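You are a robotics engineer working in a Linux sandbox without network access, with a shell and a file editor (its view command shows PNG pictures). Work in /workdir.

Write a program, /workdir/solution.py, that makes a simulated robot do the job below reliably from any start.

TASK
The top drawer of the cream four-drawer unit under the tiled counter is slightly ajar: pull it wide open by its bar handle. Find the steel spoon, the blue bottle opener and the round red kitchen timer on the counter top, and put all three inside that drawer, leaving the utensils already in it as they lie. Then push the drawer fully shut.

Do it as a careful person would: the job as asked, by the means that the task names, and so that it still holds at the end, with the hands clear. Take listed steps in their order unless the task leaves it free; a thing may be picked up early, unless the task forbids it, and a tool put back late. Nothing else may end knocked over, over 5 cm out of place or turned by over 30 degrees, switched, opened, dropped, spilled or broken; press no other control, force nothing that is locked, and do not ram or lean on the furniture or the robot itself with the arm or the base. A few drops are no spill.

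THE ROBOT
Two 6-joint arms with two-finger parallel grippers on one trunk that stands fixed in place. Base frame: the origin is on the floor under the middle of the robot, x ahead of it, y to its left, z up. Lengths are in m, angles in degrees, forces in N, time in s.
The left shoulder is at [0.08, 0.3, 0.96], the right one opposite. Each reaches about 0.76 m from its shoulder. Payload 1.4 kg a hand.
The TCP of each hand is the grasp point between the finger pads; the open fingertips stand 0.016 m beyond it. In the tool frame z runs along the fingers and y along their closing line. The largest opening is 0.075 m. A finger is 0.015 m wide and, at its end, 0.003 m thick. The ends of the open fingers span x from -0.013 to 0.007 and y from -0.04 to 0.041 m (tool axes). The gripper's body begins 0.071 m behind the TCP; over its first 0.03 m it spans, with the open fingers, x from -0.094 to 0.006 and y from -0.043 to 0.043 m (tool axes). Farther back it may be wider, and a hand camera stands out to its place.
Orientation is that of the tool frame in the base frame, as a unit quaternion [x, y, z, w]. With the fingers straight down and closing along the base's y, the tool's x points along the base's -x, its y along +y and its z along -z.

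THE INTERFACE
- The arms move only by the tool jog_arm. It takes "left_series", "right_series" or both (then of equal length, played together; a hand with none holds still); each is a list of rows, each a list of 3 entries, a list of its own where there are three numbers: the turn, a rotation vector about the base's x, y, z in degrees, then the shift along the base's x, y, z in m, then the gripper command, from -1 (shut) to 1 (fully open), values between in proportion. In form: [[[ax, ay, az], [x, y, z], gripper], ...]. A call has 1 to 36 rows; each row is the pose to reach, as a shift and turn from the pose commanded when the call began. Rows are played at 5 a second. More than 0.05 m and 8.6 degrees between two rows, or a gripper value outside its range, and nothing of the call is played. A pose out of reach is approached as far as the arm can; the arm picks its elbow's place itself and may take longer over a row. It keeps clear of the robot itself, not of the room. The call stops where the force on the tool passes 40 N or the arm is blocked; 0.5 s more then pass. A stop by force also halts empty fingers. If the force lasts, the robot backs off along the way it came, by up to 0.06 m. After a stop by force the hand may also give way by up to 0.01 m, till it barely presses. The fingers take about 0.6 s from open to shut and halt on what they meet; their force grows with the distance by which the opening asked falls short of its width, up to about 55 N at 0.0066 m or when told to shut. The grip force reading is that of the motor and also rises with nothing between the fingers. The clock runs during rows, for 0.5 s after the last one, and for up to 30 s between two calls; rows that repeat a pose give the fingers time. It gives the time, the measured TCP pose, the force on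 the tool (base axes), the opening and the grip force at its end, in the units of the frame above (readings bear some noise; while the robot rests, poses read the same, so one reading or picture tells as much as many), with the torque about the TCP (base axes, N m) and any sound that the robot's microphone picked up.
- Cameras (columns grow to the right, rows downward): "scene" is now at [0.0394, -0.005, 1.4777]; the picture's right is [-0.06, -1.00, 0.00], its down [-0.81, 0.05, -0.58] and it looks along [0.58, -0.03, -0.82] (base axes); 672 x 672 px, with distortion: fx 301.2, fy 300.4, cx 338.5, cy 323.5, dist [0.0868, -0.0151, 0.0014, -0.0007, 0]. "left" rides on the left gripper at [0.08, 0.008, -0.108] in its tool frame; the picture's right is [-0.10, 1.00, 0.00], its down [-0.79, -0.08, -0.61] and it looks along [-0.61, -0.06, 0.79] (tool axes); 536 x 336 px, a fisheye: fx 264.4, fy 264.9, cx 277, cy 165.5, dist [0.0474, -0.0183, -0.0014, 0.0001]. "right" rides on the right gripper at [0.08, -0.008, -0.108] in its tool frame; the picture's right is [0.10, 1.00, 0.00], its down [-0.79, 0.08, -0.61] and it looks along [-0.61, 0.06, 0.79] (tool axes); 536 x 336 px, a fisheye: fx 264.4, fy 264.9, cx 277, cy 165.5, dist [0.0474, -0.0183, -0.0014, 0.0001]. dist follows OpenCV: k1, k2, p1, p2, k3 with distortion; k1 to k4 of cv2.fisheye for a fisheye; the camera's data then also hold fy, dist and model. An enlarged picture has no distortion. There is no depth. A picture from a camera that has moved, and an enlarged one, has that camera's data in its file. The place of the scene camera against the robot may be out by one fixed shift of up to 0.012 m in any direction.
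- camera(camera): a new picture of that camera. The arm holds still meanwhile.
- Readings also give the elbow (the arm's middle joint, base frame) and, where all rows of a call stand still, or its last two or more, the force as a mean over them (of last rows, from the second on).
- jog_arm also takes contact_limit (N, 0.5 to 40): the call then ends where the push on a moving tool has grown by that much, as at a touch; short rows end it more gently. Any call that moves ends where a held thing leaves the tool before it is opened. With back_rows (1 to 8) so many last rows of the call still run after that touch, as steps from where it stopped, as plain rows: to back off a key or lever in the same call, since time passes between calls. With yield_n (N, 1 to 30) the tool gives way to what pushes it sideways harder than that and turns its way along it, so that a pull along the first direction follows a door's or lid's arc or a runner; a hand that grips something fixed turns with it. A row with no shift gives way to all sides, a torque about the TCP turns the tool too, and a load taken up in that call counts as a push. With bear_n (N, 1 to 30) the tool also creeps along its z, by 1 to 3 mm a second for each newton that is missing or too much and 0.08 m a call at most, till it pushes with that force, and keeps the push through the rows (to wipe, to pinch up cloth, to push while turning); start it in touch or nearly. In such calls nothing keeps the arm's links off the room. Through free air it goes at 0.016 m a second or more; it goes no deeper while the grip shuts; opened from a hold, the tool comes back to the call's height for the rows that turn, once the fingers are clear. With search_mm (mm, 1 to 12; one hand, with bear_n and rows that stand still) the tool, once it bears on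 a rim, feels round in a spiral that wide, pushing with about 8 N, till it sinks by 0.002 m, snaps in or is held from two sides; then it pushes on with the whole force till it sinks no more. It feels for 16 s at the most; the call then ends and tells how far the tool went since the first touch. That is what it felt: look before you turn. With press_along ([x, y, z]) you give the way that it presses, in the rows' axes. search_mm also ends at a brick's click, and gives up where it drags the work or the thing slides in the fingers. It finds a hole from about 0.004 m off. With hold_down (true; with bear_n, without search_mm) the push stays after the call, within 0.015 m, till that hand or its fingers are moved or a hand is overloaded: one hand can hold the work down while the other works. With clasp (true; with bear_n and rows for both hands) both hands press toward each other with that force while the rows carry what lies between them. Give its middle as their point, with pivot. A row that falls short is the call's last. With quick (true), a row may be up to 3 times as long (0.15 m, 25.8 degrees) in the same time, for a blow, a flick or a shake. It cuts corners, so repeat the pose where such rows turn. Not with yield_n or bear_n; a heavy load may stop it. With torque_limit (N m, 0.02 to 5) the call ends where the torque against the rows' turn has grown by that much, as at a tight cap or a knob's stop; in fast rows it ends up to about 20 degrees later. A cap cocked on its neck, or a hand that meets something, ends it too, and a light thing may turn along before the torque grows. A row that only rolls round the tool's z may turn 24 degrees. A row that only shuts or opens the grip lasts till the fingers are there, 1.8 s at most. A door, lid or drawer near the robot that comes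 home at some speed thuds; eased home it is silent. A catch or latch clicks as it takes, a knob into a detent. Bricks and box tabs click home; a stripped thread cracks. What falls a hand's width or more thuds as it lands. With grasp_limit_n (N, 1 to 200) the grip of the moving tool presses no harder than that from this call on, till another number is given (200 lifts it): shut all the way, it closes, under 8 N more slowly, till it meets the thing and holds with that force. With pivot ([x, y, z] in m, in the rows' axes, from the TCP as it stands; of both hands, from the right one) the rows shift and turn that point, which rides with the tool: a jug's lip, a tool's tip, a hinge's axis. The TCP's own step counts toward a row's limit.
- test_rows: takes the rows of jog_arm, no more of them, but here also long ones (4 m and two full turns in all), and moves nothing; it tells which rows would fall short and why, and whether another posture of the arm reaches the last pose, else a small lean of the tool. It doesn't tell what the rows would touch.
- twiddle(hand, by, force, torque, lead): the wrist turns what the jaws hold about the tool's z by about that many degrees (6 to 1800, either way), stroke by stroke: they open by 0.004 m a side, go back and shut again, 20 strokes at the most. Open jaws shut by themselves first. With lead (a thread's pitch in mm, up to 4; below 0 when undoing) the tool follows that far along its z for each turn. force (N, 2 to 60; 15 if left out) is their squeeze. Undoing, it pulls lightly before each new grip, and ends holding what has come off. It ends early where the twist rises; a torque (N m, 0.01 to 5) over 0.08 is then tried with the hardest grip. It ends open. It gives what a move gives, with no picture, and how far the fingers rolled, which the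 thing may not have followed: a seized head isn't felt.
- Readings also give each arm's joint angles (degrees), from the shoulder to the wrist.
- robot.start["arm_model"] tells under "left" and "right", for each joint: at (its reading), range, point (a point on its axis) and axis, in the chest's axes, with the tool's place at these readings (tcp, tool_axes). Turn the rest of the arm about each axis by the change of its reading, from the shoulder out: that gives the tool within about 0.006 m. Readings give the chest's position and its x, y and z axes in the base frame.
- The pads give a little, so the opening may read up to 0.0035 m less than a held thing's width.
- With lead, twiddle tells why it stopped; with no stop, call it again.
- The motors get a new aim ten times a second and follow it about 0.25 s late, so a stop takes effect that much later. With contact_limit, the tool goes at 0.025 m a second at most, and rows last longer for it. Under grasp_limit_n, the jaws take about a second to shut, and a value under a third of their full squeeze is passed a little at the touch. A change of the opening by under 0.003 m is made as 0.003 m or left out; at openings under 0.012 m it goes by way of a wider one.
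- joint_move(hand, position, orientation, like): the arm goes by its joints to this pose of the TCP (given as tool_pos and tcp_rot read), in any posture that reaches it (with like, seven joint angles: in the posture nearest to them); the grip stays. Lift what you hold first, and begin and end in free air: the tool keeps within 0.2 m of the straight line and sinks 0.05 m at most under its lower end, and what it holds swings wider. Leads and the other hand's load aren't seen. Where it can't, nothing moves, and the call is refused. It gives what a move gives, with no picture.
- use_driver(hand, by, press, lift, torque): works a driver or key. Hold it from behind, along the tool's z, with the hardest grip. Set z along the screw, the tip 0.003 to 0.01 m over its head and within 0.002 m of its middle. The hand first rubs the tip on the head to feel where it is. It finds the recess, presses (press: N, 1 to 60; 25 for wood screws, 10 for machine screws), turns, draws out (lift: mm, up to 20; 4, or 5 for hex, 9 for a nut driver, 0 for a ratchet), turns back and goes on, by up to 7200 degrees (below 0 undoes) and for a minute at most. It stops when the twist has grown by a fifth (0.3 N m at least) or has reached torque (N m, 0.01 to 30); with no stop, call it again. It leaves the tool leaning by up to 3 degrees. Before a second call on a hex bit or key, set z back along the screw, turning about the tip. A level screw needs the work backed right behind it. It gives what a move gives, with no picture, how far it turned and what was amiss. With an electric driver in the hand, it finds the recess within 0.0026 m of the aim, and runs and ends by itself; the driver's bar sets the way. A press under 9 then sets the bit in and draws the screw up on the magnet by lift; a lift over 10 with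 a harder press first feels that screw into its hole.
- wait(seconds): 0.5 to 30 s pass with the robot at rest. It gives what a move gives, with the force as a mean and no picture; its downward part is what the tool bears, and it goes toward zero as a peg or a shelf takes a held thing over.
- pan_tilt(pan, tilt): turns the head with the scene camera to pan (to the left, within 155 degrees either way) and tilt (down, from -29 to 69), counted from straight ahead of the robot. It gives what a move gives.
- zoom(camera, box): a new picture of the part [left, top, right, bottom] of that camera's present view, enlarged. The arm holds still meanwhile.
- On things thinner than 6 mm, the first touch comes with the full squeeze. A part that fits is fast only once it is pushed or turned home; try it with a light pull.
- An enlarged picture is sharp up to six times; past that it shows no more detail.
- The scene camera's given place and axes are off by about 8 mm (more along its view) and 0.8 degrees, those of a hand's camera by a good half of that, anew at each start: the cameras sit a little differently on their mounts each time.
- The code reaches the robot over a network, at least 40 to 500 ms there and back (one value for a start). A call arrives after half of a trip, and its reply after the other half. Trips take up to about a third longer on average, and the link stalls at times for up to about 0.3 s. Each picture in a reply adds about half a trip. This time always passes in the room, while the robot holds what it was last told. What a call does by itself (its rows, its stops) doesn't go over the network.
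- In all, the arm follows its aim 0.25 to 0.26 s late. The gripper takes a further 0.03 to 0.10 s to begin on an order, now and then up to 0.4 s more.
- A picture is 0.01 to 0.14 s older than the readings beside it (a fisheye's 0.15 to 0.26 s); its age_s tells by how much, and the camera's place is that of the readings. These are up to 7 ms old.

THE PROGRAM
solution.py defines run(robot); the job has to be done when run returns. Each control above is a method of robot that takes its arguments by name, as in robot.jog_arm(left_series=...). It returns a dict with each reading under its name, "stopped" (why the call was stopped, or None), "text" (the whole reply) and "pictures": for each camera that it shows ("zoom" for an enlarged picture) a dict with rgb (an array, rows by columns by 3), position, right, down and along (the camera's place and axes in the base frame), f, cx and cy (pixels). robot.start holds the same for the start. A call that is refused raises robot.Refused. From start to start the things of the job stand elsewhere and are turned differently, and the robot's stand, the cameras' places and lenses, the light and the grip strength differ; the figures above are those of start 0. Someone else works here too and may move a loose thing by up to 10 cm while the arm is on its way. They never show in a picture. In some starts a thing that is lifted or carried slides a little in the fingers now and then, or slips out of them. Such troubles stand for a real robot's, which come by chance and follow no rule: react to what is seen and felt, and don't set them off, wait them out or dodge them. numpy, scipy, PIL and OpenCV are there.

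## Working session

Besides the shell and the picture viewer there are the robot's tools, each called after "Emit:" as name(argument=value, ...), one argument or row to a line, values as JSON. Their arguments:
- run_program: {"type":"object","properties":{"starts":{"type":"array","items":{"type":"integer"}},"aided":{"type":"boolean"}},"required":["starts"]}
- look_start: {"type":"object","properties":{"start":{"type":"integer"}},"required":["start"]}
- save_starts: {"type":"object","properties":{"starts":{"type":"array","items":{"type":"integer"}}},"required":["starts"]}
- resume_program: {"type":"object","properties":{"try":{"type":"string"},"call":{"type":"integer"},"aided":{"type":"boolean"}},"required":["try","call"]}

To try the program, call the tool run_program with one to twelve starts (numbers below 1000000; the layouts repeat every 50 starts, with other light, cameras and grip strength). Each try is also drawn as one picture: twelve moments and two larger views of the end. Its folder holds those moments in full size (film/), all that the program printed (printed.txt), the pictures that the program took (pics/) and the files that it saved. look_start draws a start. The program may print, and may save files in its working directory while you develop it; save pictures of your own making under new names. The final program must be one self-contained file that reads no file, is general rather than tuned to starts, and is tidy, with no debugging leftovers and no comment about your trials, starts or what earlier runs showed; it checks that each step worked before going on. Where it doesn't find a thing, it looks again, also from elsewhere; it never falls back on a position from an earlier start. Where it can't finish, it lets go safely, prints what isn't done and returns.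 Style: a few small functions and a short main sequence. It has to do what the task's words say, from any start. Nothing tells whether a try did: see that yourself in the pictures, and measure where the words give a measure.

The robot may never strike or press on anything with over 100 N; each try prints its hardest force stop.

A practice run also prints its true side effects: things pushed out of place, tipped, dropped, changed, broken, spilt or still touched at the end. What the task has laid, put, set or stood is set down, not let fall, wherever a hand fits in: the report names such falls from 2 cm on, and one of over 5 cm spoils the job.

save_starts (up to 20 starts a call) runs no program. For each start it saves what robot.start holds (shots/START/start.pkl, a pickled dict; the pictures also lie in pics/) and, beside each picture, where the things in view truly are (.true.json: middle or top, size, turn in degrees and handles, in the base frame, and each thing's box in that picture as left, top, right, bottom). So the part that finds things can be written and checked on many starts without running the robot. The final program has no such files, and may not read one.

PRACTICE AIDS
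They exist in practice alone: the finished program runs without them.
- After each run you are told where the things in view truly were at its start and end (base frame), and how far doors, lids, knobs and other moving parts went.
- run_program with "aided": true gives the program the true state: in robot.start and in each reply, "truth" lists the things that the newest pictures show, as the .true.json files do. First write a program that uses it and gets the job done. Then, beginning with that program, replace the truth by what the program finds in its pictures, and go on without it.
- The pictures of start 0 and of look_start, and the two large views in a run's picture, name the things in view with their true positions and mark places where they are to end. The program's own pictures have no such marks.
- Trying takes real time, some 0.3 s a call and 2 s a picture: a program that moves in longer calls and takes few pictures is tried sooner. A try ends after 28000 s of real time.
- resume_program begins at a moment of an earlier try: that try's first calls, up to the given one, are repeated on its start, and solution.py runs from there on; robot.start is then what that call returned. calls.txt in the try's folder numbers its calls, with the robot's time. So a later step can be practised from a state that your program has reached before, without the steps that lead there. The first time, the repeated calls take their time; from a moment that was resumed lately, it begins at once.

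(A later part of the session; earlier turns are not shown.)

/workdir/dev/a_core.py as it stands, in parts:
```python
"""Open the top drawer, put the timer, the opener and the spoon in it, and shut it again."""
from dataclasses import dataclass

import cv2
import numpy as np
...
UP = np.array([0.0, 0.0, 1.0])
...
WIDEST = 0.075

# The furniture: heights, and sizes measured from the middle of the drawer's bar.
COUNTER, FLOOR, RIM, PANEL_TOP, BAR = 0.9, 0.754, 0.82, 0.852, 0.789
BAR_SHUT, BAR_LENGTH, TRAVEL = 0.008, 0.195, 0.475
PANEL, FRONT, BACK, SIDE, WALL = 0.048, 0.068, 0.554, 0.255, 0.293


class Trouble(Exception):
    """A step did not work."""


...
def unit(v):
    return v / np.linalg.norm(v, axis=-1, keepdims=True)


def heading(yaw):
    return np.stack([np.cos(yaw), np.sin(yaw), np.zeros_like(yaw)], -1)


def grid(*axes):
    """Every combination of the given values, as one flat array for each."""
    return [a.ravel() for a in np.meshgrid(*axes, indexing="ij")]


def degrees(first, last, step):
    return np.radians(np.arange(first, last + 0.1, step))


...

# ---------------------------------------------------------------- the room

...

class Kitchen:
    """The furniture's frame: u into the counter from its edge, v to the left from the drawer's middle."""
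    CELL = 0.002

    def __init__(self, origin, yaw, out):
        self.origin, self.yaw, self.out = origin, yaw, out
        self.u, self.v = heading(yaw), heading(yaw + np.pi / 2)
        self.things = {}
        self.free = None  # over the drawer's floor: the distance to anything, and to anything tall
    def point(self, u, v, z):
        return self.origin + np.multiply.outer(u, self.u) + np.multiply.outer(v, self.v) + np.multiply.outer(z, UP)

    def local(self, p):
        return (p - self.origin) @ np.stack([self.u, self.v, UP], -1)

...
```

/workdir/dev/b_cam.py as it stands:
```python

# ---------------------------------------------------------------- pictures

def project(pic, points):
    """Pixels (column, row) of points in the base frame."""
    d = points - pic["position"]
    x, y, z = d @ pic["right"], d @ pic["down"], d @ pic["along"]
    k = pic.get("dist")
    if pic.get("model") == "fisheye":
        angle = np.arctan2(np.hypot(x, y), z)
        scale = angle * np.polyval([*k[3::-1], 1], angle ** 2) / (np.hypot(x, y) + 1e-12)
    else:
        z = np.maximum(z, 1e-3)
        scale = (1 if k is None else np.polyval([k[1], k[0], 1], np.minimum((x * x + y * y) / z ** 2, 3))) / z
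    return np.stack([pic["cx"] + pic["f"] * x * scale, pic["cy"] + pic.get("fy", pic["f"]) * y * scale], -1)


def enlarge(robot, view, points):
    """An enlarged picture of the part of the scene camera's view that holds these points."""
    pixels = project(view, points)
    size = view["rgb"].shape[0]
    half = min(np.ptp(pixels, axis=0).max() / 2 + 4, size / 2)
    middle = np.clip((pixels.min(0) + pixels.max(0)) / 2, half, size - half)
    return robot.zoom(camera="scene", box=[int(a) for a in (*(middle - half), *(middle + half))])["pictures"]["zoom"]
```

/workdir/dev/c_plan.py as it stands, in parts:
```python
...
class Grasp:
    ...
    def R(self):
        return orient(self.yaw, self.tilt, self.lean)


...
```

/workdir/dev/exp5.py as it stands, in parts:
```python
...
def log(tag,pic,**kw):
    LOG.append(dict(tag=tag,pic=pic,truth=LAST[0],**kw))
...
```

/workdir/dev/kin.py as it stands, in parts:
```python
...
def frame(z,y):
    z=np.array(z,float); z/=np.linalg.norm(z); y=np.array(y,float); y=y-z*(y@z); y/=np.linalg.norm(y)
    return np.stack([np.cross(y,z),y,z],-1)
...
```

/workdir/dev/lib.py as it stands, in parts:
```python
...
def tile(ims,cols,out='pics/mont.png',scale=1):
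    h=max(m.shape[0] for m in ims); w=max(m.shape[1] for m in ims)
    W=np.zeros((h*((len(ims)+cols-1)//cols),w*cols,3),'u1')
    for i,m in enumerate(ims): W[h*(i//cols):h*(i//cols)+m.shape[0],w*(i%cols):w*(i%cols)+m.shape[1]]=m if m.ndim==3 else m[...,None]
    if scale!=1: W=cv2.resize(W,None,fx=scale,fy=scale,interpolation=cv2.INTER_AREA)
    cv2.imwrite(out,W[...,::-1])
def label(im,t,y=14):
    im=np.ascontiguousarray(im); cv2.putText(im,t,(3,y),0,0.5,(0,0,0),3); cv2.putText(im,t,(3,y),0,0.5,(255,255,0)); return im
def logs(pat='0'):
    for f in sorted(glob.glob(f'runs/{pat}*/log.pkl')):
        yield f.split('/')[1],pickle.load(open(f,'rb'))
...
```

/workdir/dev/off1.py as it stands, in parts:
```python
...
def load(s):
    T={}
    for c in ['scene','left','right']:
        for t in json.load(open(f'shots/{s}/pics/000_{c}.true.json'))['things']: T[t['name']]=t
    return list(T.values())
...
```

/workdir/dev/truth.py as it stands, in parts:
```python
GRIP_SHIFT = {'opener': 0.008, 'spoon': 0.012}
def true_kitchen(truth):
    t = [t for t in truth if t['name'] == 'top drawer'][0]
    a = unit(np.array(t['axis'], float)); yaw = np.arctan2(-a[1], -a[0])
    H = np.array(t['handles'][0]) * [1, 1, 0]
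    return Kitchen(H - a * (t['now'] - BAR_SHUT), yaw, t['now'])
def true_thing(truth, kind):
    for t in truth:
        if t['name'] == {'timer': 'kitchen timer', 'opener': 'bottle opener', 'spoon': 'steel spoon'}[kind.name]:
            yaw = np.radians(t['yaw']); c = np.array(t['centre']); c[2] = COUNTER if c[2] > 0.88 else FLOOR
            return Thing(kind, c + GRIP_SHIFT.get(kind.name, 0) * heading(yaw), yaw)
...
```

View /workdir/pics/mont.png

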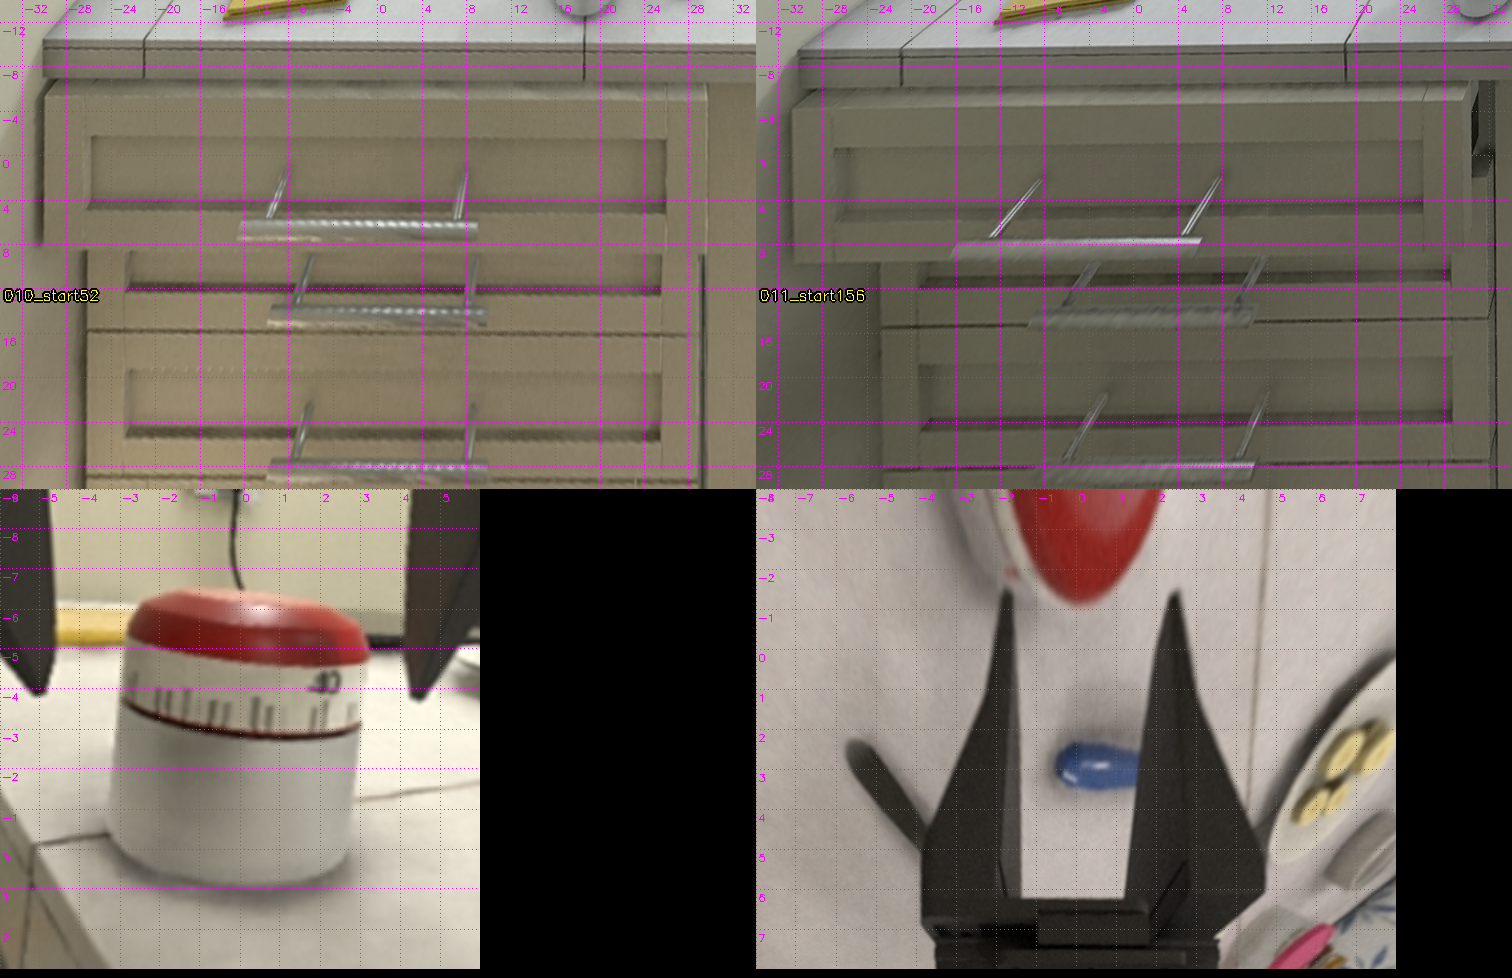

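```bash
cd /workdir; python3 - <<'EOF'
s=open('dev/a_core.py').read()
a=s.index('# The furniture: heights'); b=s.index('class Trouble')
s=s[:a]+'''# The furniture: heights, and sizes measured from the middle of the drawer's bar.
COUNTER, FLOOR, RIM, PANEL_TOP, BAR = 0.9, 0.754, 0.82, 0.858, 0.789
BAR_SHUT, TRAVEL = 0.008, 0.475
PANEL, FRONT, BACK, SIDE, WALL = 0.04, 0.062, 0.554, 0.255, 0.3


'''+s[b:]
a=s.index('# ---------------------------------------------------------------- the room'); b=s.index('class Kitchen')
s=s[:a]+'''# ---------------------------------------------------------------- shapes

def ring(middle, a, b):
    turn = degrees(0, 345, 15)[:, None]
    return middle + np.cos(turn) * a + np.sin(turn) * b


def rod(shade, *sections):
    """Convex parts between oval sections (x, z, half width, half height), each with the shade it is drawn in."""
    rings = [ring([x, 0, z], [0, wide, 0], [0, 0, high]) for x, z, wide, high in sections]
    return [(np.r_[a, b], shade) for a, b in zip(rings, rings[1:])]


def drum(shade, *sections):
    return [(np.concatenate([ring([0, 0, z], [r, 0, 0], [0, r, 0]) for z, r in sections]), shade)]


def block(shade, xs, ys, zs):
    return [(np.array(grid(xs, ys, zs)).T, shade)]


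def plate(shade, z, *corners):
    return [(np.array([(x, side * y, z) for x, y in corners for side in (-1, 1)]), shade)]


def fingers(width):
    """The two fingers in the tool frame."""
    sections = [(0.016, -0.005, 0, 0.002), (-0.008, -0.028, 0.005, 0.008), (-0.05, -0.085, 0.005, 0.024)]
    return [(np.array([(x, side * (width / 2 + y), z) for z, back, face, thick in pair
                       for x in (back, face) for y in (0, thick)]), 1)
            for side in (-1, 1) for pair in zip(sections, sections[1:])]


def placed(parts, p, R):
    return [(p + points @ R.T, shade) for points, shade in parts]


def turned(yaw):
    return Rotation.from_euler("z", yaw).as_matrix()


def red(r, g, b):
    return 4 * (r - np.maximum(g, 1.3 * b)) / (r + 20) - 0.6


def blue(r, g, b):
    return 5 * (b - r) / (b + 20) - 0.7


def grey(r, g, b):
    return 3 - 7 * np.ptp([r, g, b], axis=0) / (np.max([r, g, b], axis=0) + 20)


def dark(r, g, b):
    return 2 - 2.5 * g / np.percentile(g, 90)


@dataclass(frozen=True, eq=False)
class Kind:
    name: str
    parts: list  # its look, from where it is gripped; parts of shade 1 are in its colour
    colour: Callable
    balls: list  # the room that it takes, as (along, height, radius)
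    width: float  # between the fingers
    opening: float
    grip_height: float


SPOON = Kind("spoon", rod(1, (-0.093, 0.001, 0.003, 0.001), (-0.088, 0.001, 0.007, 0.001), (-0.078, 0.002, 0.008, 0.001),
                          (-0.038, 0.009, 0.0055, 0.001), (0, 0.0145, 0.0035, 0.001), (0.022, 0.01, 0.0035, 0.001))
             + [(ring([0.049, 0, 0.009], [0.028, 0, 0], [0, 0.018, 0]), 1)], grey,
             [(-0.084, 0.008, 0.009), (-0.063, 0.008, 0.009), (-0.042, 0.008, 0.008), (-0.021, 0.008, 0.008),
              (0, 0.008, 0.008), (0.038, 0.008, 0.017), (0.06, 0.008, 0.018)], 0.007, 0.034, 0.012)
OPENER = Kind("opener", plate(2, 0.005, (0.031, 0.008), (0.04, 0.02), (0.066, 0.02), (0.072, 0.014))
              + plate(0, 0.005, (0.039, 0.006), (0.044, 0.014), (0.064, 0.013))
              + rod(2, (0.017, 0.008, 0.006, 0.006), (0.032, 0.007, 0.004, 0.004))
              + rod(1, (-0.068, 0.012, 0.005, 0.005), (-0.058, 0.012, 0.0105, 0.0105), (-0.04, 0.011, 0.011, 0.011),
                    (0.017, 0.008, 0.007, 0.007)), blue,
              [(-0.058, 0.011, 0.011), (-0.038, 0.011, 0.012), (-0.018, 0.011, 0.011), (0, 0.011, 0.01),
               (0.022, 0.009, 0.009), (0.051, 0.006, 0.022)], 0.017, 0.042, 0.009)
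TIMER = Kind("timer", drum(2, (0, 0.031), (0.049, 0.03)) + drum(1, (0.049, 0.03), (0.057, 0.028), (0.062, 0.02)), red,
             [(0, 0.031, 0.033)], 0.062, WIDEST, 0.024)
KINDS = SPOON, OPENER, TIMER
DRAWER = (block(2, [PANEL, FRONT], [-0.297, 0.297], [PANEL_TOP]) + block(3, [PANEL], [-0.297, 0.297], [0.72, PANEL_TOP])
          + block(2, [PANEL], [-0.257, 0.257], [0.758, 0.82]) + block(1, [0, 0.048], [-0.083, -0.077], [BAR])
          + block(1, [0, 0.048], [0.077, 0.083], [BAR]) + block(1, [-0.005, 0.005], [-0.103, 0.103], [BAR - 0.004, BAR + 0.004]))


# ---------------------------------------------------------------- the room

@dataclass
class Thing:
    kind: Kind
    at: np.ndarray  # on the surface, under where it is gripped
    yaw: float  # from its handle to its head

    def balls(self):
        return np.array([[*(self.at + a * heading(self.yaw) + h * UP), r] for a, h, r in self.kind.balls])

    def parts(self):
        return placed(self.kind.parts, self.at, turned(self.yaw))


'''+s[b:]
s=s.replace("from dataclasses import dataclass\n","from dataclasses import dataclass\nfrom typing import Callable\n")
open('dev/a_core.py','w').write(s)
s=open('dev/truth.py').read()
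s=s.replace("{'opener': 0.008, 'spoon': 0.012}","{'opener': -0.002, 'spoon': 0.008}")
open('dev/truth.py','w').write(s)
EOF
cat >> dev/b_cam.py <<'EOF'


def flatten(pic, at, axes, size, cell):
    """The picture as it would lie on the plane through at, so many cells to either side along its two axes."""
    a, b = (np.arange(-n, n + 1) * cell for n in size)
    pixels = project(pic, at + a[None, :, None] * axes[0] + b[:, None, None] * axes[1]).astype(np.float32)
    return cv2.remap(pic["rgb"].astype(np.float32), pixels, None, cv2.INTER_LINEAR)


def edges(image, faint):
    """For each pixel a vector that tells how an edge runs there, whichever of its sides is brighter."""
    image = cv2.GaussianBlur(image, (0, 0), 1)
    slope = np.atleast_3d(cv2.Sobel(image, -1, 1, 0) + 1j * cv2.Sobel(image, -1, 0, 1)) / 8
    square = (slope ** 2).mean(-1)
    square /= np.abs(square) + faint ** 2
    return np.dstack([square.real, square.imag]).astype(np.float32)


def match(pic, shapes, at, axes, reach, cell, colour=None):
    """Slide the drawing of each shape over the picture, along a plane through at.

    Returns the best fit (0 to 1), the index of its shape and the shift that it took.
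    """
    eye, axes = pic["position"], np.array(axes)
    normal = np.cross(*axes)

    def on_plane(points):
        return (eye + (points - eye) * ((at - eye) @ normal / ((points - eye) @ normal))[:, None] - at) @ axes.T / cell

    outlines = [[(on_plane(points), shade) for points, shade in shape] for shape in shapes]
    half = np.max([np.abs(xy).max(0) for outline in outlines for xy, _ in outline], 0).astype(int) + 5
    steps = np.ceil(np.divide(reach, cell)).astype(int)
    flat = flatten(pic, at, axes, half + steps, cell)
    seen = edges(np.log(flat + 10), 0.02)
    tint = colour and np.clip(colour(*np.moveaxis(flat, -1, 0)), 0, 1).astype(np.float32)
    best = (0, 0, np.zeros(3))
    for index, outline in enumerate(outlines):
        drawing = np.zeros(2 * half[::-1] + 1, np.uint8)
        for xy, shade in outline:
            cv2.fillConvexPoly(drawing, cv2.convexHull(np.int32(16 * (xy + half))), shade, shift=4)
        drawn = edges(drawing.astype(np.float32), 0.25)
        fit = cv2.matchTemplate(seen, drawn / np.linalg.norm(drawn, axis=-1).sum(), cv2.TM_CCORR)
        if colour:
            fit *= cv2.matchTemplate(tint, np.float32(drawing == 1), cv2.TM_CCORR) / (drawing == 1).sum()
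        _, score, _, place = cv2.minMaxLoc(fit)
        if score > best[0]:
            best = score, index, (place - steps) * cell @ axes
    return best


def across(pic, at):
    """Two axes at right angles to the line of sight to a point."""
    ray = unit(at - pic["position"])
    right = unit(np.cross(pic["down"], ray))
    return right, np.cross(ray, right)


def find_counter(view):
    """The frame of the counter, from its bright top's front edge and the place where that ends on the left."""
    def steps(yaw):
        flat = flatten(view, np.array([0, 0, COUNTER]), (heading(yaw), heading(yaw + np.pi / 2)), (200, 200), 0.005)
        light = np.log(flat.min(-1) + 10)
        step = np.minimum(light[:, 5:], light[:, 3:-2]) - np.maximum(light[:, 2:-3], light[:, :-5])
        bright = flat[:, 5:, 1] > 0.7 * np.percentile(view["rgb"][..., 1], 90)
        return (np.clip(step, 0, 0.4) * bright * (flat[:, :-5, 1] > 0))[:, 250:]

    yaw = max(degrees(-80, 30, 1), key=lambda a: steps(a).sum(0).max())
    yaw = max(yaw + degrees(-1, 1, 0.2), key=lambda a: steps(a).sum(0).max())
    step = steps(yaw)
    edge = step.sum(0).argmax()
    along = step[:, edge - 1:edge + 2].max(1) - 0.15
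    end = (np.cumsum(along) - np.minimum.accumulate(np.cumsum(along))).argmax()
    return Kitchen(0.005 * ((edge + 52.5) * heading(yaw) + (end - 200) * heading(yaw + np.pi / 2))
                   - WALL * heading(yaw + np.pi / 2), yaw, 0.05)


def find_drawer(pic, kitchen):
    """How well the drawer's front is seen, and where the middle of its bar is."""
    bar = kitchen.point(kitchen.bar_u, 0, BAR)
    for reach in (0.04, 0.01):
        shape = placed(DRAWER, bar - BAR * UP, turned(kitchen.yaw))
        fit, _, shift = match(pic, [shape], bar, (kitchen.u, kitchen.v), (reach, reach), 0.001)
        bar = bar + shift
    return fit, bar


def find_thing(pic, kind, middle, axes, reach):
    """The thing of this kind that fits best on the level patch about middle, and how well it does."""
    thing = Thing(kind, middle, 0)
    for turns, reach, cell in ((degrees(0, 354, 6), reach, 0.002), (degrees(-6, 6, 1.5), (0.012, 0.012), 0.001)):
        yaws = [0] if kind is TIMER else thing.yaw + turns
        shapes = [Thing(kind, thing.at, yaw).parts() for yaw in yaws]
        fit, index, shift = match(pic, shapes, thing.at + kind.balls[0][1] * UP, axes, reach, cell, kind.colour)
        thing = Thing(kind, thing.at + shift, yaws[index])
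    return fit, thing
EOF
cat > dev/t1.py <<'EOF'
exec(open('dev/lib.py').read())
def draw(im,pic,parts,c=(0,255,0)):
    for pts,_ in parts: cv2.polylines(im,[cv2.convexHull(np.int32(16*project(pic,pts)))],True,c,1,cv2.LINE_AA,4)
ims=[]
for n,L in logs('0'):
    E={e['tag']:e for e in L[::-1]}
    if 'counter' not in E: continue
    T=L[0]['truth']; kt=true_kitchen(T); t0=time.time()
    k=find_counter(E['scene']['pic']); s=f"{n} yaw {np.degrees(k.yaw-kt.yaw):.1f} o {(kt.local(k.origin)[:2]*1e3).round()} {time.time()-t0:.1f}s"
    fit,bar=find_drawer(E['front']['pic'],k); s+=f" | bar {fit:.2f} {(k.local(bar)[:2]*1e3).round()}"
    im=E['front']['pic']['rgb'].copy(); draw(im,E['front']['pic'],placed(DRAWER,bar-BAR*UP,turned(k.yaw))); ims.append(label(im,n))
    im=E['counter']['pic']['rgb'].copy()
    for kind in KINDS:
        t0=time.time(); fit,th=find_thing(E['counter']['pic'],kind,k.point(0.17,-0.36,COUNTER),(k.u,k.v),(0.17,0.3)); t=true_thing(T,kind)
        draw(im,E['counter']['pic'],th.parts())
        s+=f" | {fit:.2f} {(kt.local(th.at)-kt.local(t.at))[:2].round(3)*1e3} "+(f"{(np.degrees(th.yaw-t.yaw)+180)%360-180:.0f}d" if kind is not TIMER else '')
    print(s,f'{time.time()-t0:.1f}s'); ims.append(im)
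tile(ims[6:14],4,scale=0.75)
EOF
python3 dev/t1.py
```

```text
008_start0 yaw 0.4 o [ 10. -36.] 2.1s | bar 0.43 [-44.  24.] | 0.53 [-1. -2.] 1d | 0.41 [ 4. -6.] -2d | 0.60 [ 4. -6.]  0.0s
009_start13 yaw 0.4 o [ 11. -21.] 2.0s | bar 0.47 [-48.   9.] | 0.66 [ 11. -12.] 0d | 0.47 [ 13. -12.] 0d | 0.53 [  8. -10.]  0.0s
009_start4 yaw 0.8 o [ -8. -38.] 1.7s | bar 0.45 [-39.  27.] | 0.63 [-9. -2.] 0d | 0.36 [-14.  -8.] 3d | 0.59 [-15.  -9.]  0.0s
010_start51 yaw -0.6 o [  4. -19.] 2.0s | bar 0.46 [-48.  10.] | 0.49 [-10. -11.] 0d | 0.45 [ -2. -10.] -2d | 0.57 [ -4. -12.]  0.0s
010_start52 yaw -0.4 o [10. -9.] 1.7s | bar 0.39 [-49.  10.] | 0.57 [2. 5.] 0d | 0.43 [2. 2.] -0d | 0.53 [1. 1.]  0.0s
010_start53 yaw 0.6 o [ 13. -40.] 1.9s | bar 0.40 [-48.  19.] | 0.71 [ 14. -11.] 0d | 0.48 [ 11. -14.] 0d | 0.58 [  9. -13.]  0.0s
011_start105 yaw -0.8 o [26.  9.] 1.7s | bar 0.48 [-48.   8.] | 0.73 [17. 12.] 1d | 0.36 [22. 14.] -1d | 0.56 [20. 13.]  0.0s
011_start156 yaw 0.4 o [  5. -22.] 1.8s | bar 0.45 [-47.  14.] | 0.60 [6. 3.] 0d | 0.43 [1. 2.] 2d | 0.56 [1. 0.]  0.0s
011_start207 yaw 0.4 o [ -4. -32.] 1.8s | bar 0.44 [-39.  25.] | 0.57 [-8. -1.] -1d | 0.39 [-13.  -4.] -1d | 0.56 [-13.  -2.]  0.0s
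011_start258 yaw -0.6 o [ -2. -10.] 1.8s | bar 0.50 [-50.   8.] | 0.73 [-13.  -4.] -0d | 0.48 [-10.  -4.] -2d | 0.61 [-10.  -4.]  0.0s
011_start310 yaw -0.8 o [18. 23.] 1.9s | bar 0.43 [-51.   4.] | 0.68 [ 7. 11.] 1d | 0.45 [10. 15.] -0d | 0.60 [15. 16.]  0.0s
011_start361 yaw 0.2 o [ 7. -4.] 1.8s | bar 0.48 [-49.   9.] | 0.64 [0. 9.] 1d | 0.40 [1. 5.] 2d | 0.56 [-0.  5.]  0.0s
```

View /workdir/pics/mont.png

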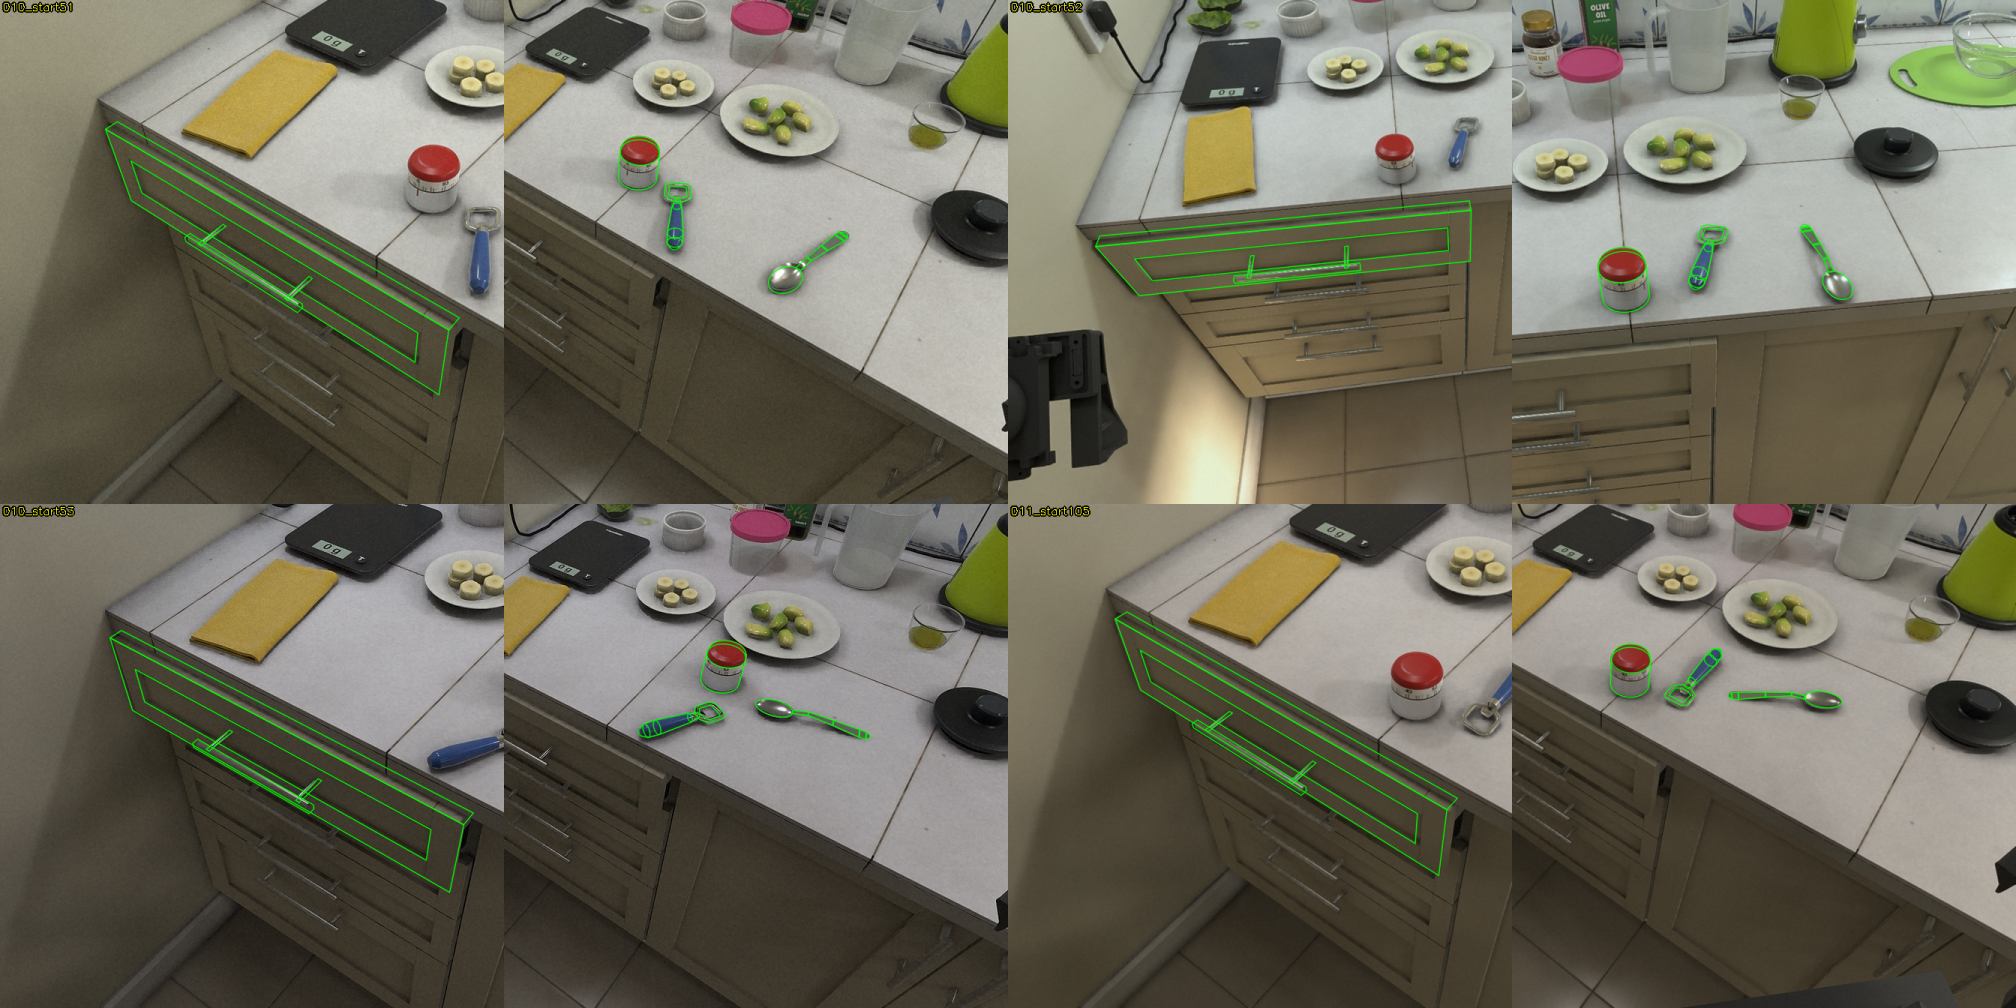

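```bash
cd /workdir; cat > dev/t2.py <<'EOF'
exec(open('dev/lib.py').read())
D=[];F=[]
for n,L in logs('01'):
    kt=true_kitchen(L[0]['truth'])
    for e in L:
        if e['tag'] in('front','drawer') and n[-3:] in ('t51','t52','t53','105','207','310'):
            k=true_kitchen(e['truth'] if any(t['name']=='top drawer' for t in e['truth']) else L[0]['truth'])
            _,bar=find_drawer(e['pic'],k); D.append((e['pic'],bar,k))
        if e['tag'] in('tipA','tipC','tipH'): F.append(e)
def descend(f,x,step,rounds=2):
    best=f(x)
    for r in range(rounds):
        for i in x:
            for s in (step,-step):
                moved=False
                while True:
                    y=dict(x); y[i]=round(y[i]+s,4); v=f(y)
                    if v>best: best,x,moved=v,y,True
                    else: break
                if moved: break
        print(round(best,3),x,flush=True)
    return x
def dshape(x):
    P,Fr,T,W=x['P'],x['F'],x['T'],x['W']
    return (block(2,[P,Fr],[-W,W],[T])+block(3,[P],[-W,W],[x['B'],T])+block(2,[P],[-x['w'],x['w']],[x['b'],x['t']])
      +block(1,[0,x['pl']],[-x['pv']-.003,-x['pv']+.003],[BAR])+block(1,[0,x['pl']],[x['pv']-.003,x['pv']+.003],[BAR])+block(1,[-.004,.004],[-x['L'],x['L']],[BAR-.004,BAR+.004]))
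def fd(x):
    return np.mean([match(p,[placed(dshape(x),b-BAR*UP,turned(k.yaw+a)) for a in (-.01,0,.01)],b,(k.u,k.v),(0.012,0.012),0.0015)[0] for p,b,k in D])
if sys.argv[1]=='d': descend(fd,dict(P=.04,F=.062,T=.858,W=.297,B=.72,w=.257,b=.758,t=.82,pl=.048,pv=.08,L=.103),0.002)
def fshape(x,width):
    sections=[(0.016,x['b0'],x['f0'],x['t0']),(x['z1'],x['b1'],x['f1'],x['t1']),(x['z2'],x['b2'],x['f2'],x['t2'])]
    return [(np.array([(a, side*(width/2+y), z) for z,back,face,thick in pair for a in (back,face) for y in (x['i'],thick)]),1) for side in (-1,1) for pair in zip(sections,sections[1:])]
def ff(x):
    return np.mean([match(e['pic'],[placed(fshape(x,e['w']),e['p'],e['R'])],e['p'],across(e['pic'],e['p']),(0.03,0.03),0.0007,dark)[0] for e in F])
if sys.argv[1]=='f': descend(ff,dict(b0=-.005,f0=0,t0=.002,z1=-.008,b1=-.028,f1=.005,t1=.008,z2=-.05,b2=-.085,f2=.005,t2=.024,i=0),0.0015)
EOF
(timeout 550 python3 dev/t2.py d > /tmp/d.txt &  timeout 550 python3 dev/t2.py f > /tmp/f.txt; wait); cat /tmp/d.txt /tmp/f.txt
```

```text
0.571 {'P': 0.048, 'F': 0.062, 'T': 0.854, 'W': 0.297, 'B': 0.72, 'w': 0.257, 'b': 0.758, 't': 0.82, 'pl': 0.046, 'pv': 0.08, 'L': 0.091}
0.58 {'P': 0.046, 'F': 0.062, 'T': 0.854, 'W': 0.297, 'B': 0.72, 'w': 0.259, 'b': 0.756, 't': 0.82, 'pl': 0.044, 'pv': 0.08, 'L': 0.091}
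0.524 {'b0': -0.0065, 'f0': 0.0075, 't0': 0.002, 'z1': -0.014, 'b1': -0.0205, 'f1': 0.005, 't1': 0.008, 'z2': -0.0485, 'b2': -0.0355, 'f2': 0.005, 't2': 0.024, 'i': 0}
0.561 {'b0': -0.0005, 'f0': 0.0075, 't0': 0.002, 'z1': -0.011, 'b1': -0.025, 'f1': 0.005, 't1': 0.008, 'z2': -0.0485, 'b2': -0.019, 'f2': 0.005, 't2': 0.024, 'i': 0}
```

```bash
cd /workdir; python3 - <<'EOF'
s=open('dev/a_core.py').read()
s=s.replace("[(0.016, -0.005, 0, 0.002), (-0.008, -0.028, 0.005, 0.008), (-0.05, -0.085, 0.005, 0.024)]","[(0.016, -0.001, 0.005, 0.002), (-0.011, -0.025, 0.005, 0.008), (-0.045, -0.06, 0.005, 0.022)]")
s=s.replace("0.82, 0.858, 0.789","0.82, 0.855, 0.789").replace("PANEL, FRONT, BACK, SIDE, WALL = 0.04, 0.062","PANEL, FRONT, BACK, SIDE, WALL = 0.046, 0.064")
s=s.replace("[-0.257, 0.257], [0.758, 0.82]","[-0.258, 0.258], [0.757, 0.82]").replace("[0, 0.048]","[0, PANEL]").replace("[-0.005, 0.005], [-0.103, 0.103]","[-0.004, 0.004], [-0.096, 0.096]")
open('dev/a_core.py','w').write(s)
EOF
cat >> dev/lib.py <<'EOF'
def draw(im,pic,parts,c=(0,255,0)):
    for pts,_ in parts: cv2.polylines(im,[cv2.convexHull(np.int32(16*project(pic,pts)))],True,c,1,cv2.LINE_AA,4)
EOF
cat > dev/t3.py <<'EOF'
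exec(open('dev/lib.py').read())
ims=[]
for n,L in logs('01'):
    s=n
    for e in L:
        if e['tag'] in('tipA','tipB','tipC','tipH'):
            pic=e['pic']; ax=across(pic,e['p'])
            fit,_,sh=match(pic,[placed(fingers(e['w']),e['p'],e['R'])],e['p'],ax,(0.03,0.03),0.0005,dark)
            s+=f" | {e['tag']} {fit:.2f} {(np.array(ax)@sh*1e3).round(1)}"
            im=pic['rgb'].copy(); draw(im,pic,placed(fingers(e['w']),e['p']+sh,e['R']))
            if e['tag']!='tipB': ims.append(cv2.resize(im,None,fx=500/im.shape[1],fy=500/im.shape[1],interpolation=cv2.INTER_AREA))
    print(s)
tile(ims[:12],3)
S=[]
for i in range(38):
    st=pickle.load(open(f'shots/{i}/start.pkl','rb'))
    for h in('left','right'):
        pic=st['pictures'][h]; p=np.array(st[h+'_tool_pos']); R=Rotation.from_quat(st[h+'_tcp_rot']).as_matrix(); ax=across(pic,p)
        fit,_,sh=match(pic,[placed(fingers(.075),p,R)],p,ax,(0.012,0.012),0.0005); S.append([fit,*(np.array(ax)@sh*1e3)])
S=np.array(S).reshape(-1,2,3); print(np.median(S,0).round(2),S.std(0).round(2))
EOF
python3 dev/t3.py
```

```text
010_start51 | tipA 0.51 [4.5 9.5] | tipH 0.28 [6.5 9. ] | tipB 0.28 [16.   0.5] | tipC 0.50 [12.5  1. ]
010_start52 | tipA 0.50 [-4.   2.5] | tipH 0.47 [-0.5 -4. ] | tipB 0.50 [-3.5 -1. ] | tipC 0.55 [-2.5 -0. ]
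010_start53 | tipA 0.36 [12.  -1.5] | tipH 0.30 [8.5 1. ] | tipB 0.16 [30.   7.5] | tipC 0.26 [30. -3.]
011_start105 | tipA 0.47 [ -1.  -14.5] | tipH 0.44 [-1.5 -0.5] | tipC 0.32 [  7. -24.]
011_start156 | tipA 0.56 [ 2.5 -1.5] | tipH 0.42 [3.5 2.5] | tipC 0.51 [ 6. -1.]
011_start207 | tipA 0.33 [11.5 10.5] | tipH 0.46 [-1.5  2.5] | tipC 0.51 [-4. 14.]
011_start258 | tipA 0.39 [11.  -0.5] | tipH 0.42 [ 2.5 -2.5] | tipC 0.32 [1.5 1.5]
011_start310 | tipA 0.57 [-3.5 -9. ] | tipH 0.49 [ 0.5 -3. ]
011_start361 | tipA 0.59 [-2. -4.] | tipH 0.36 [-5.5  2. ] | tipC 0.50 [ 2.  -3.5]
[[ 0.41 -0.5  -0.25]
 [ 0.4  -0.25 -0.5 ]] [[0.08 3.15 4.07]
 [0.09 4.   3.67]]
```

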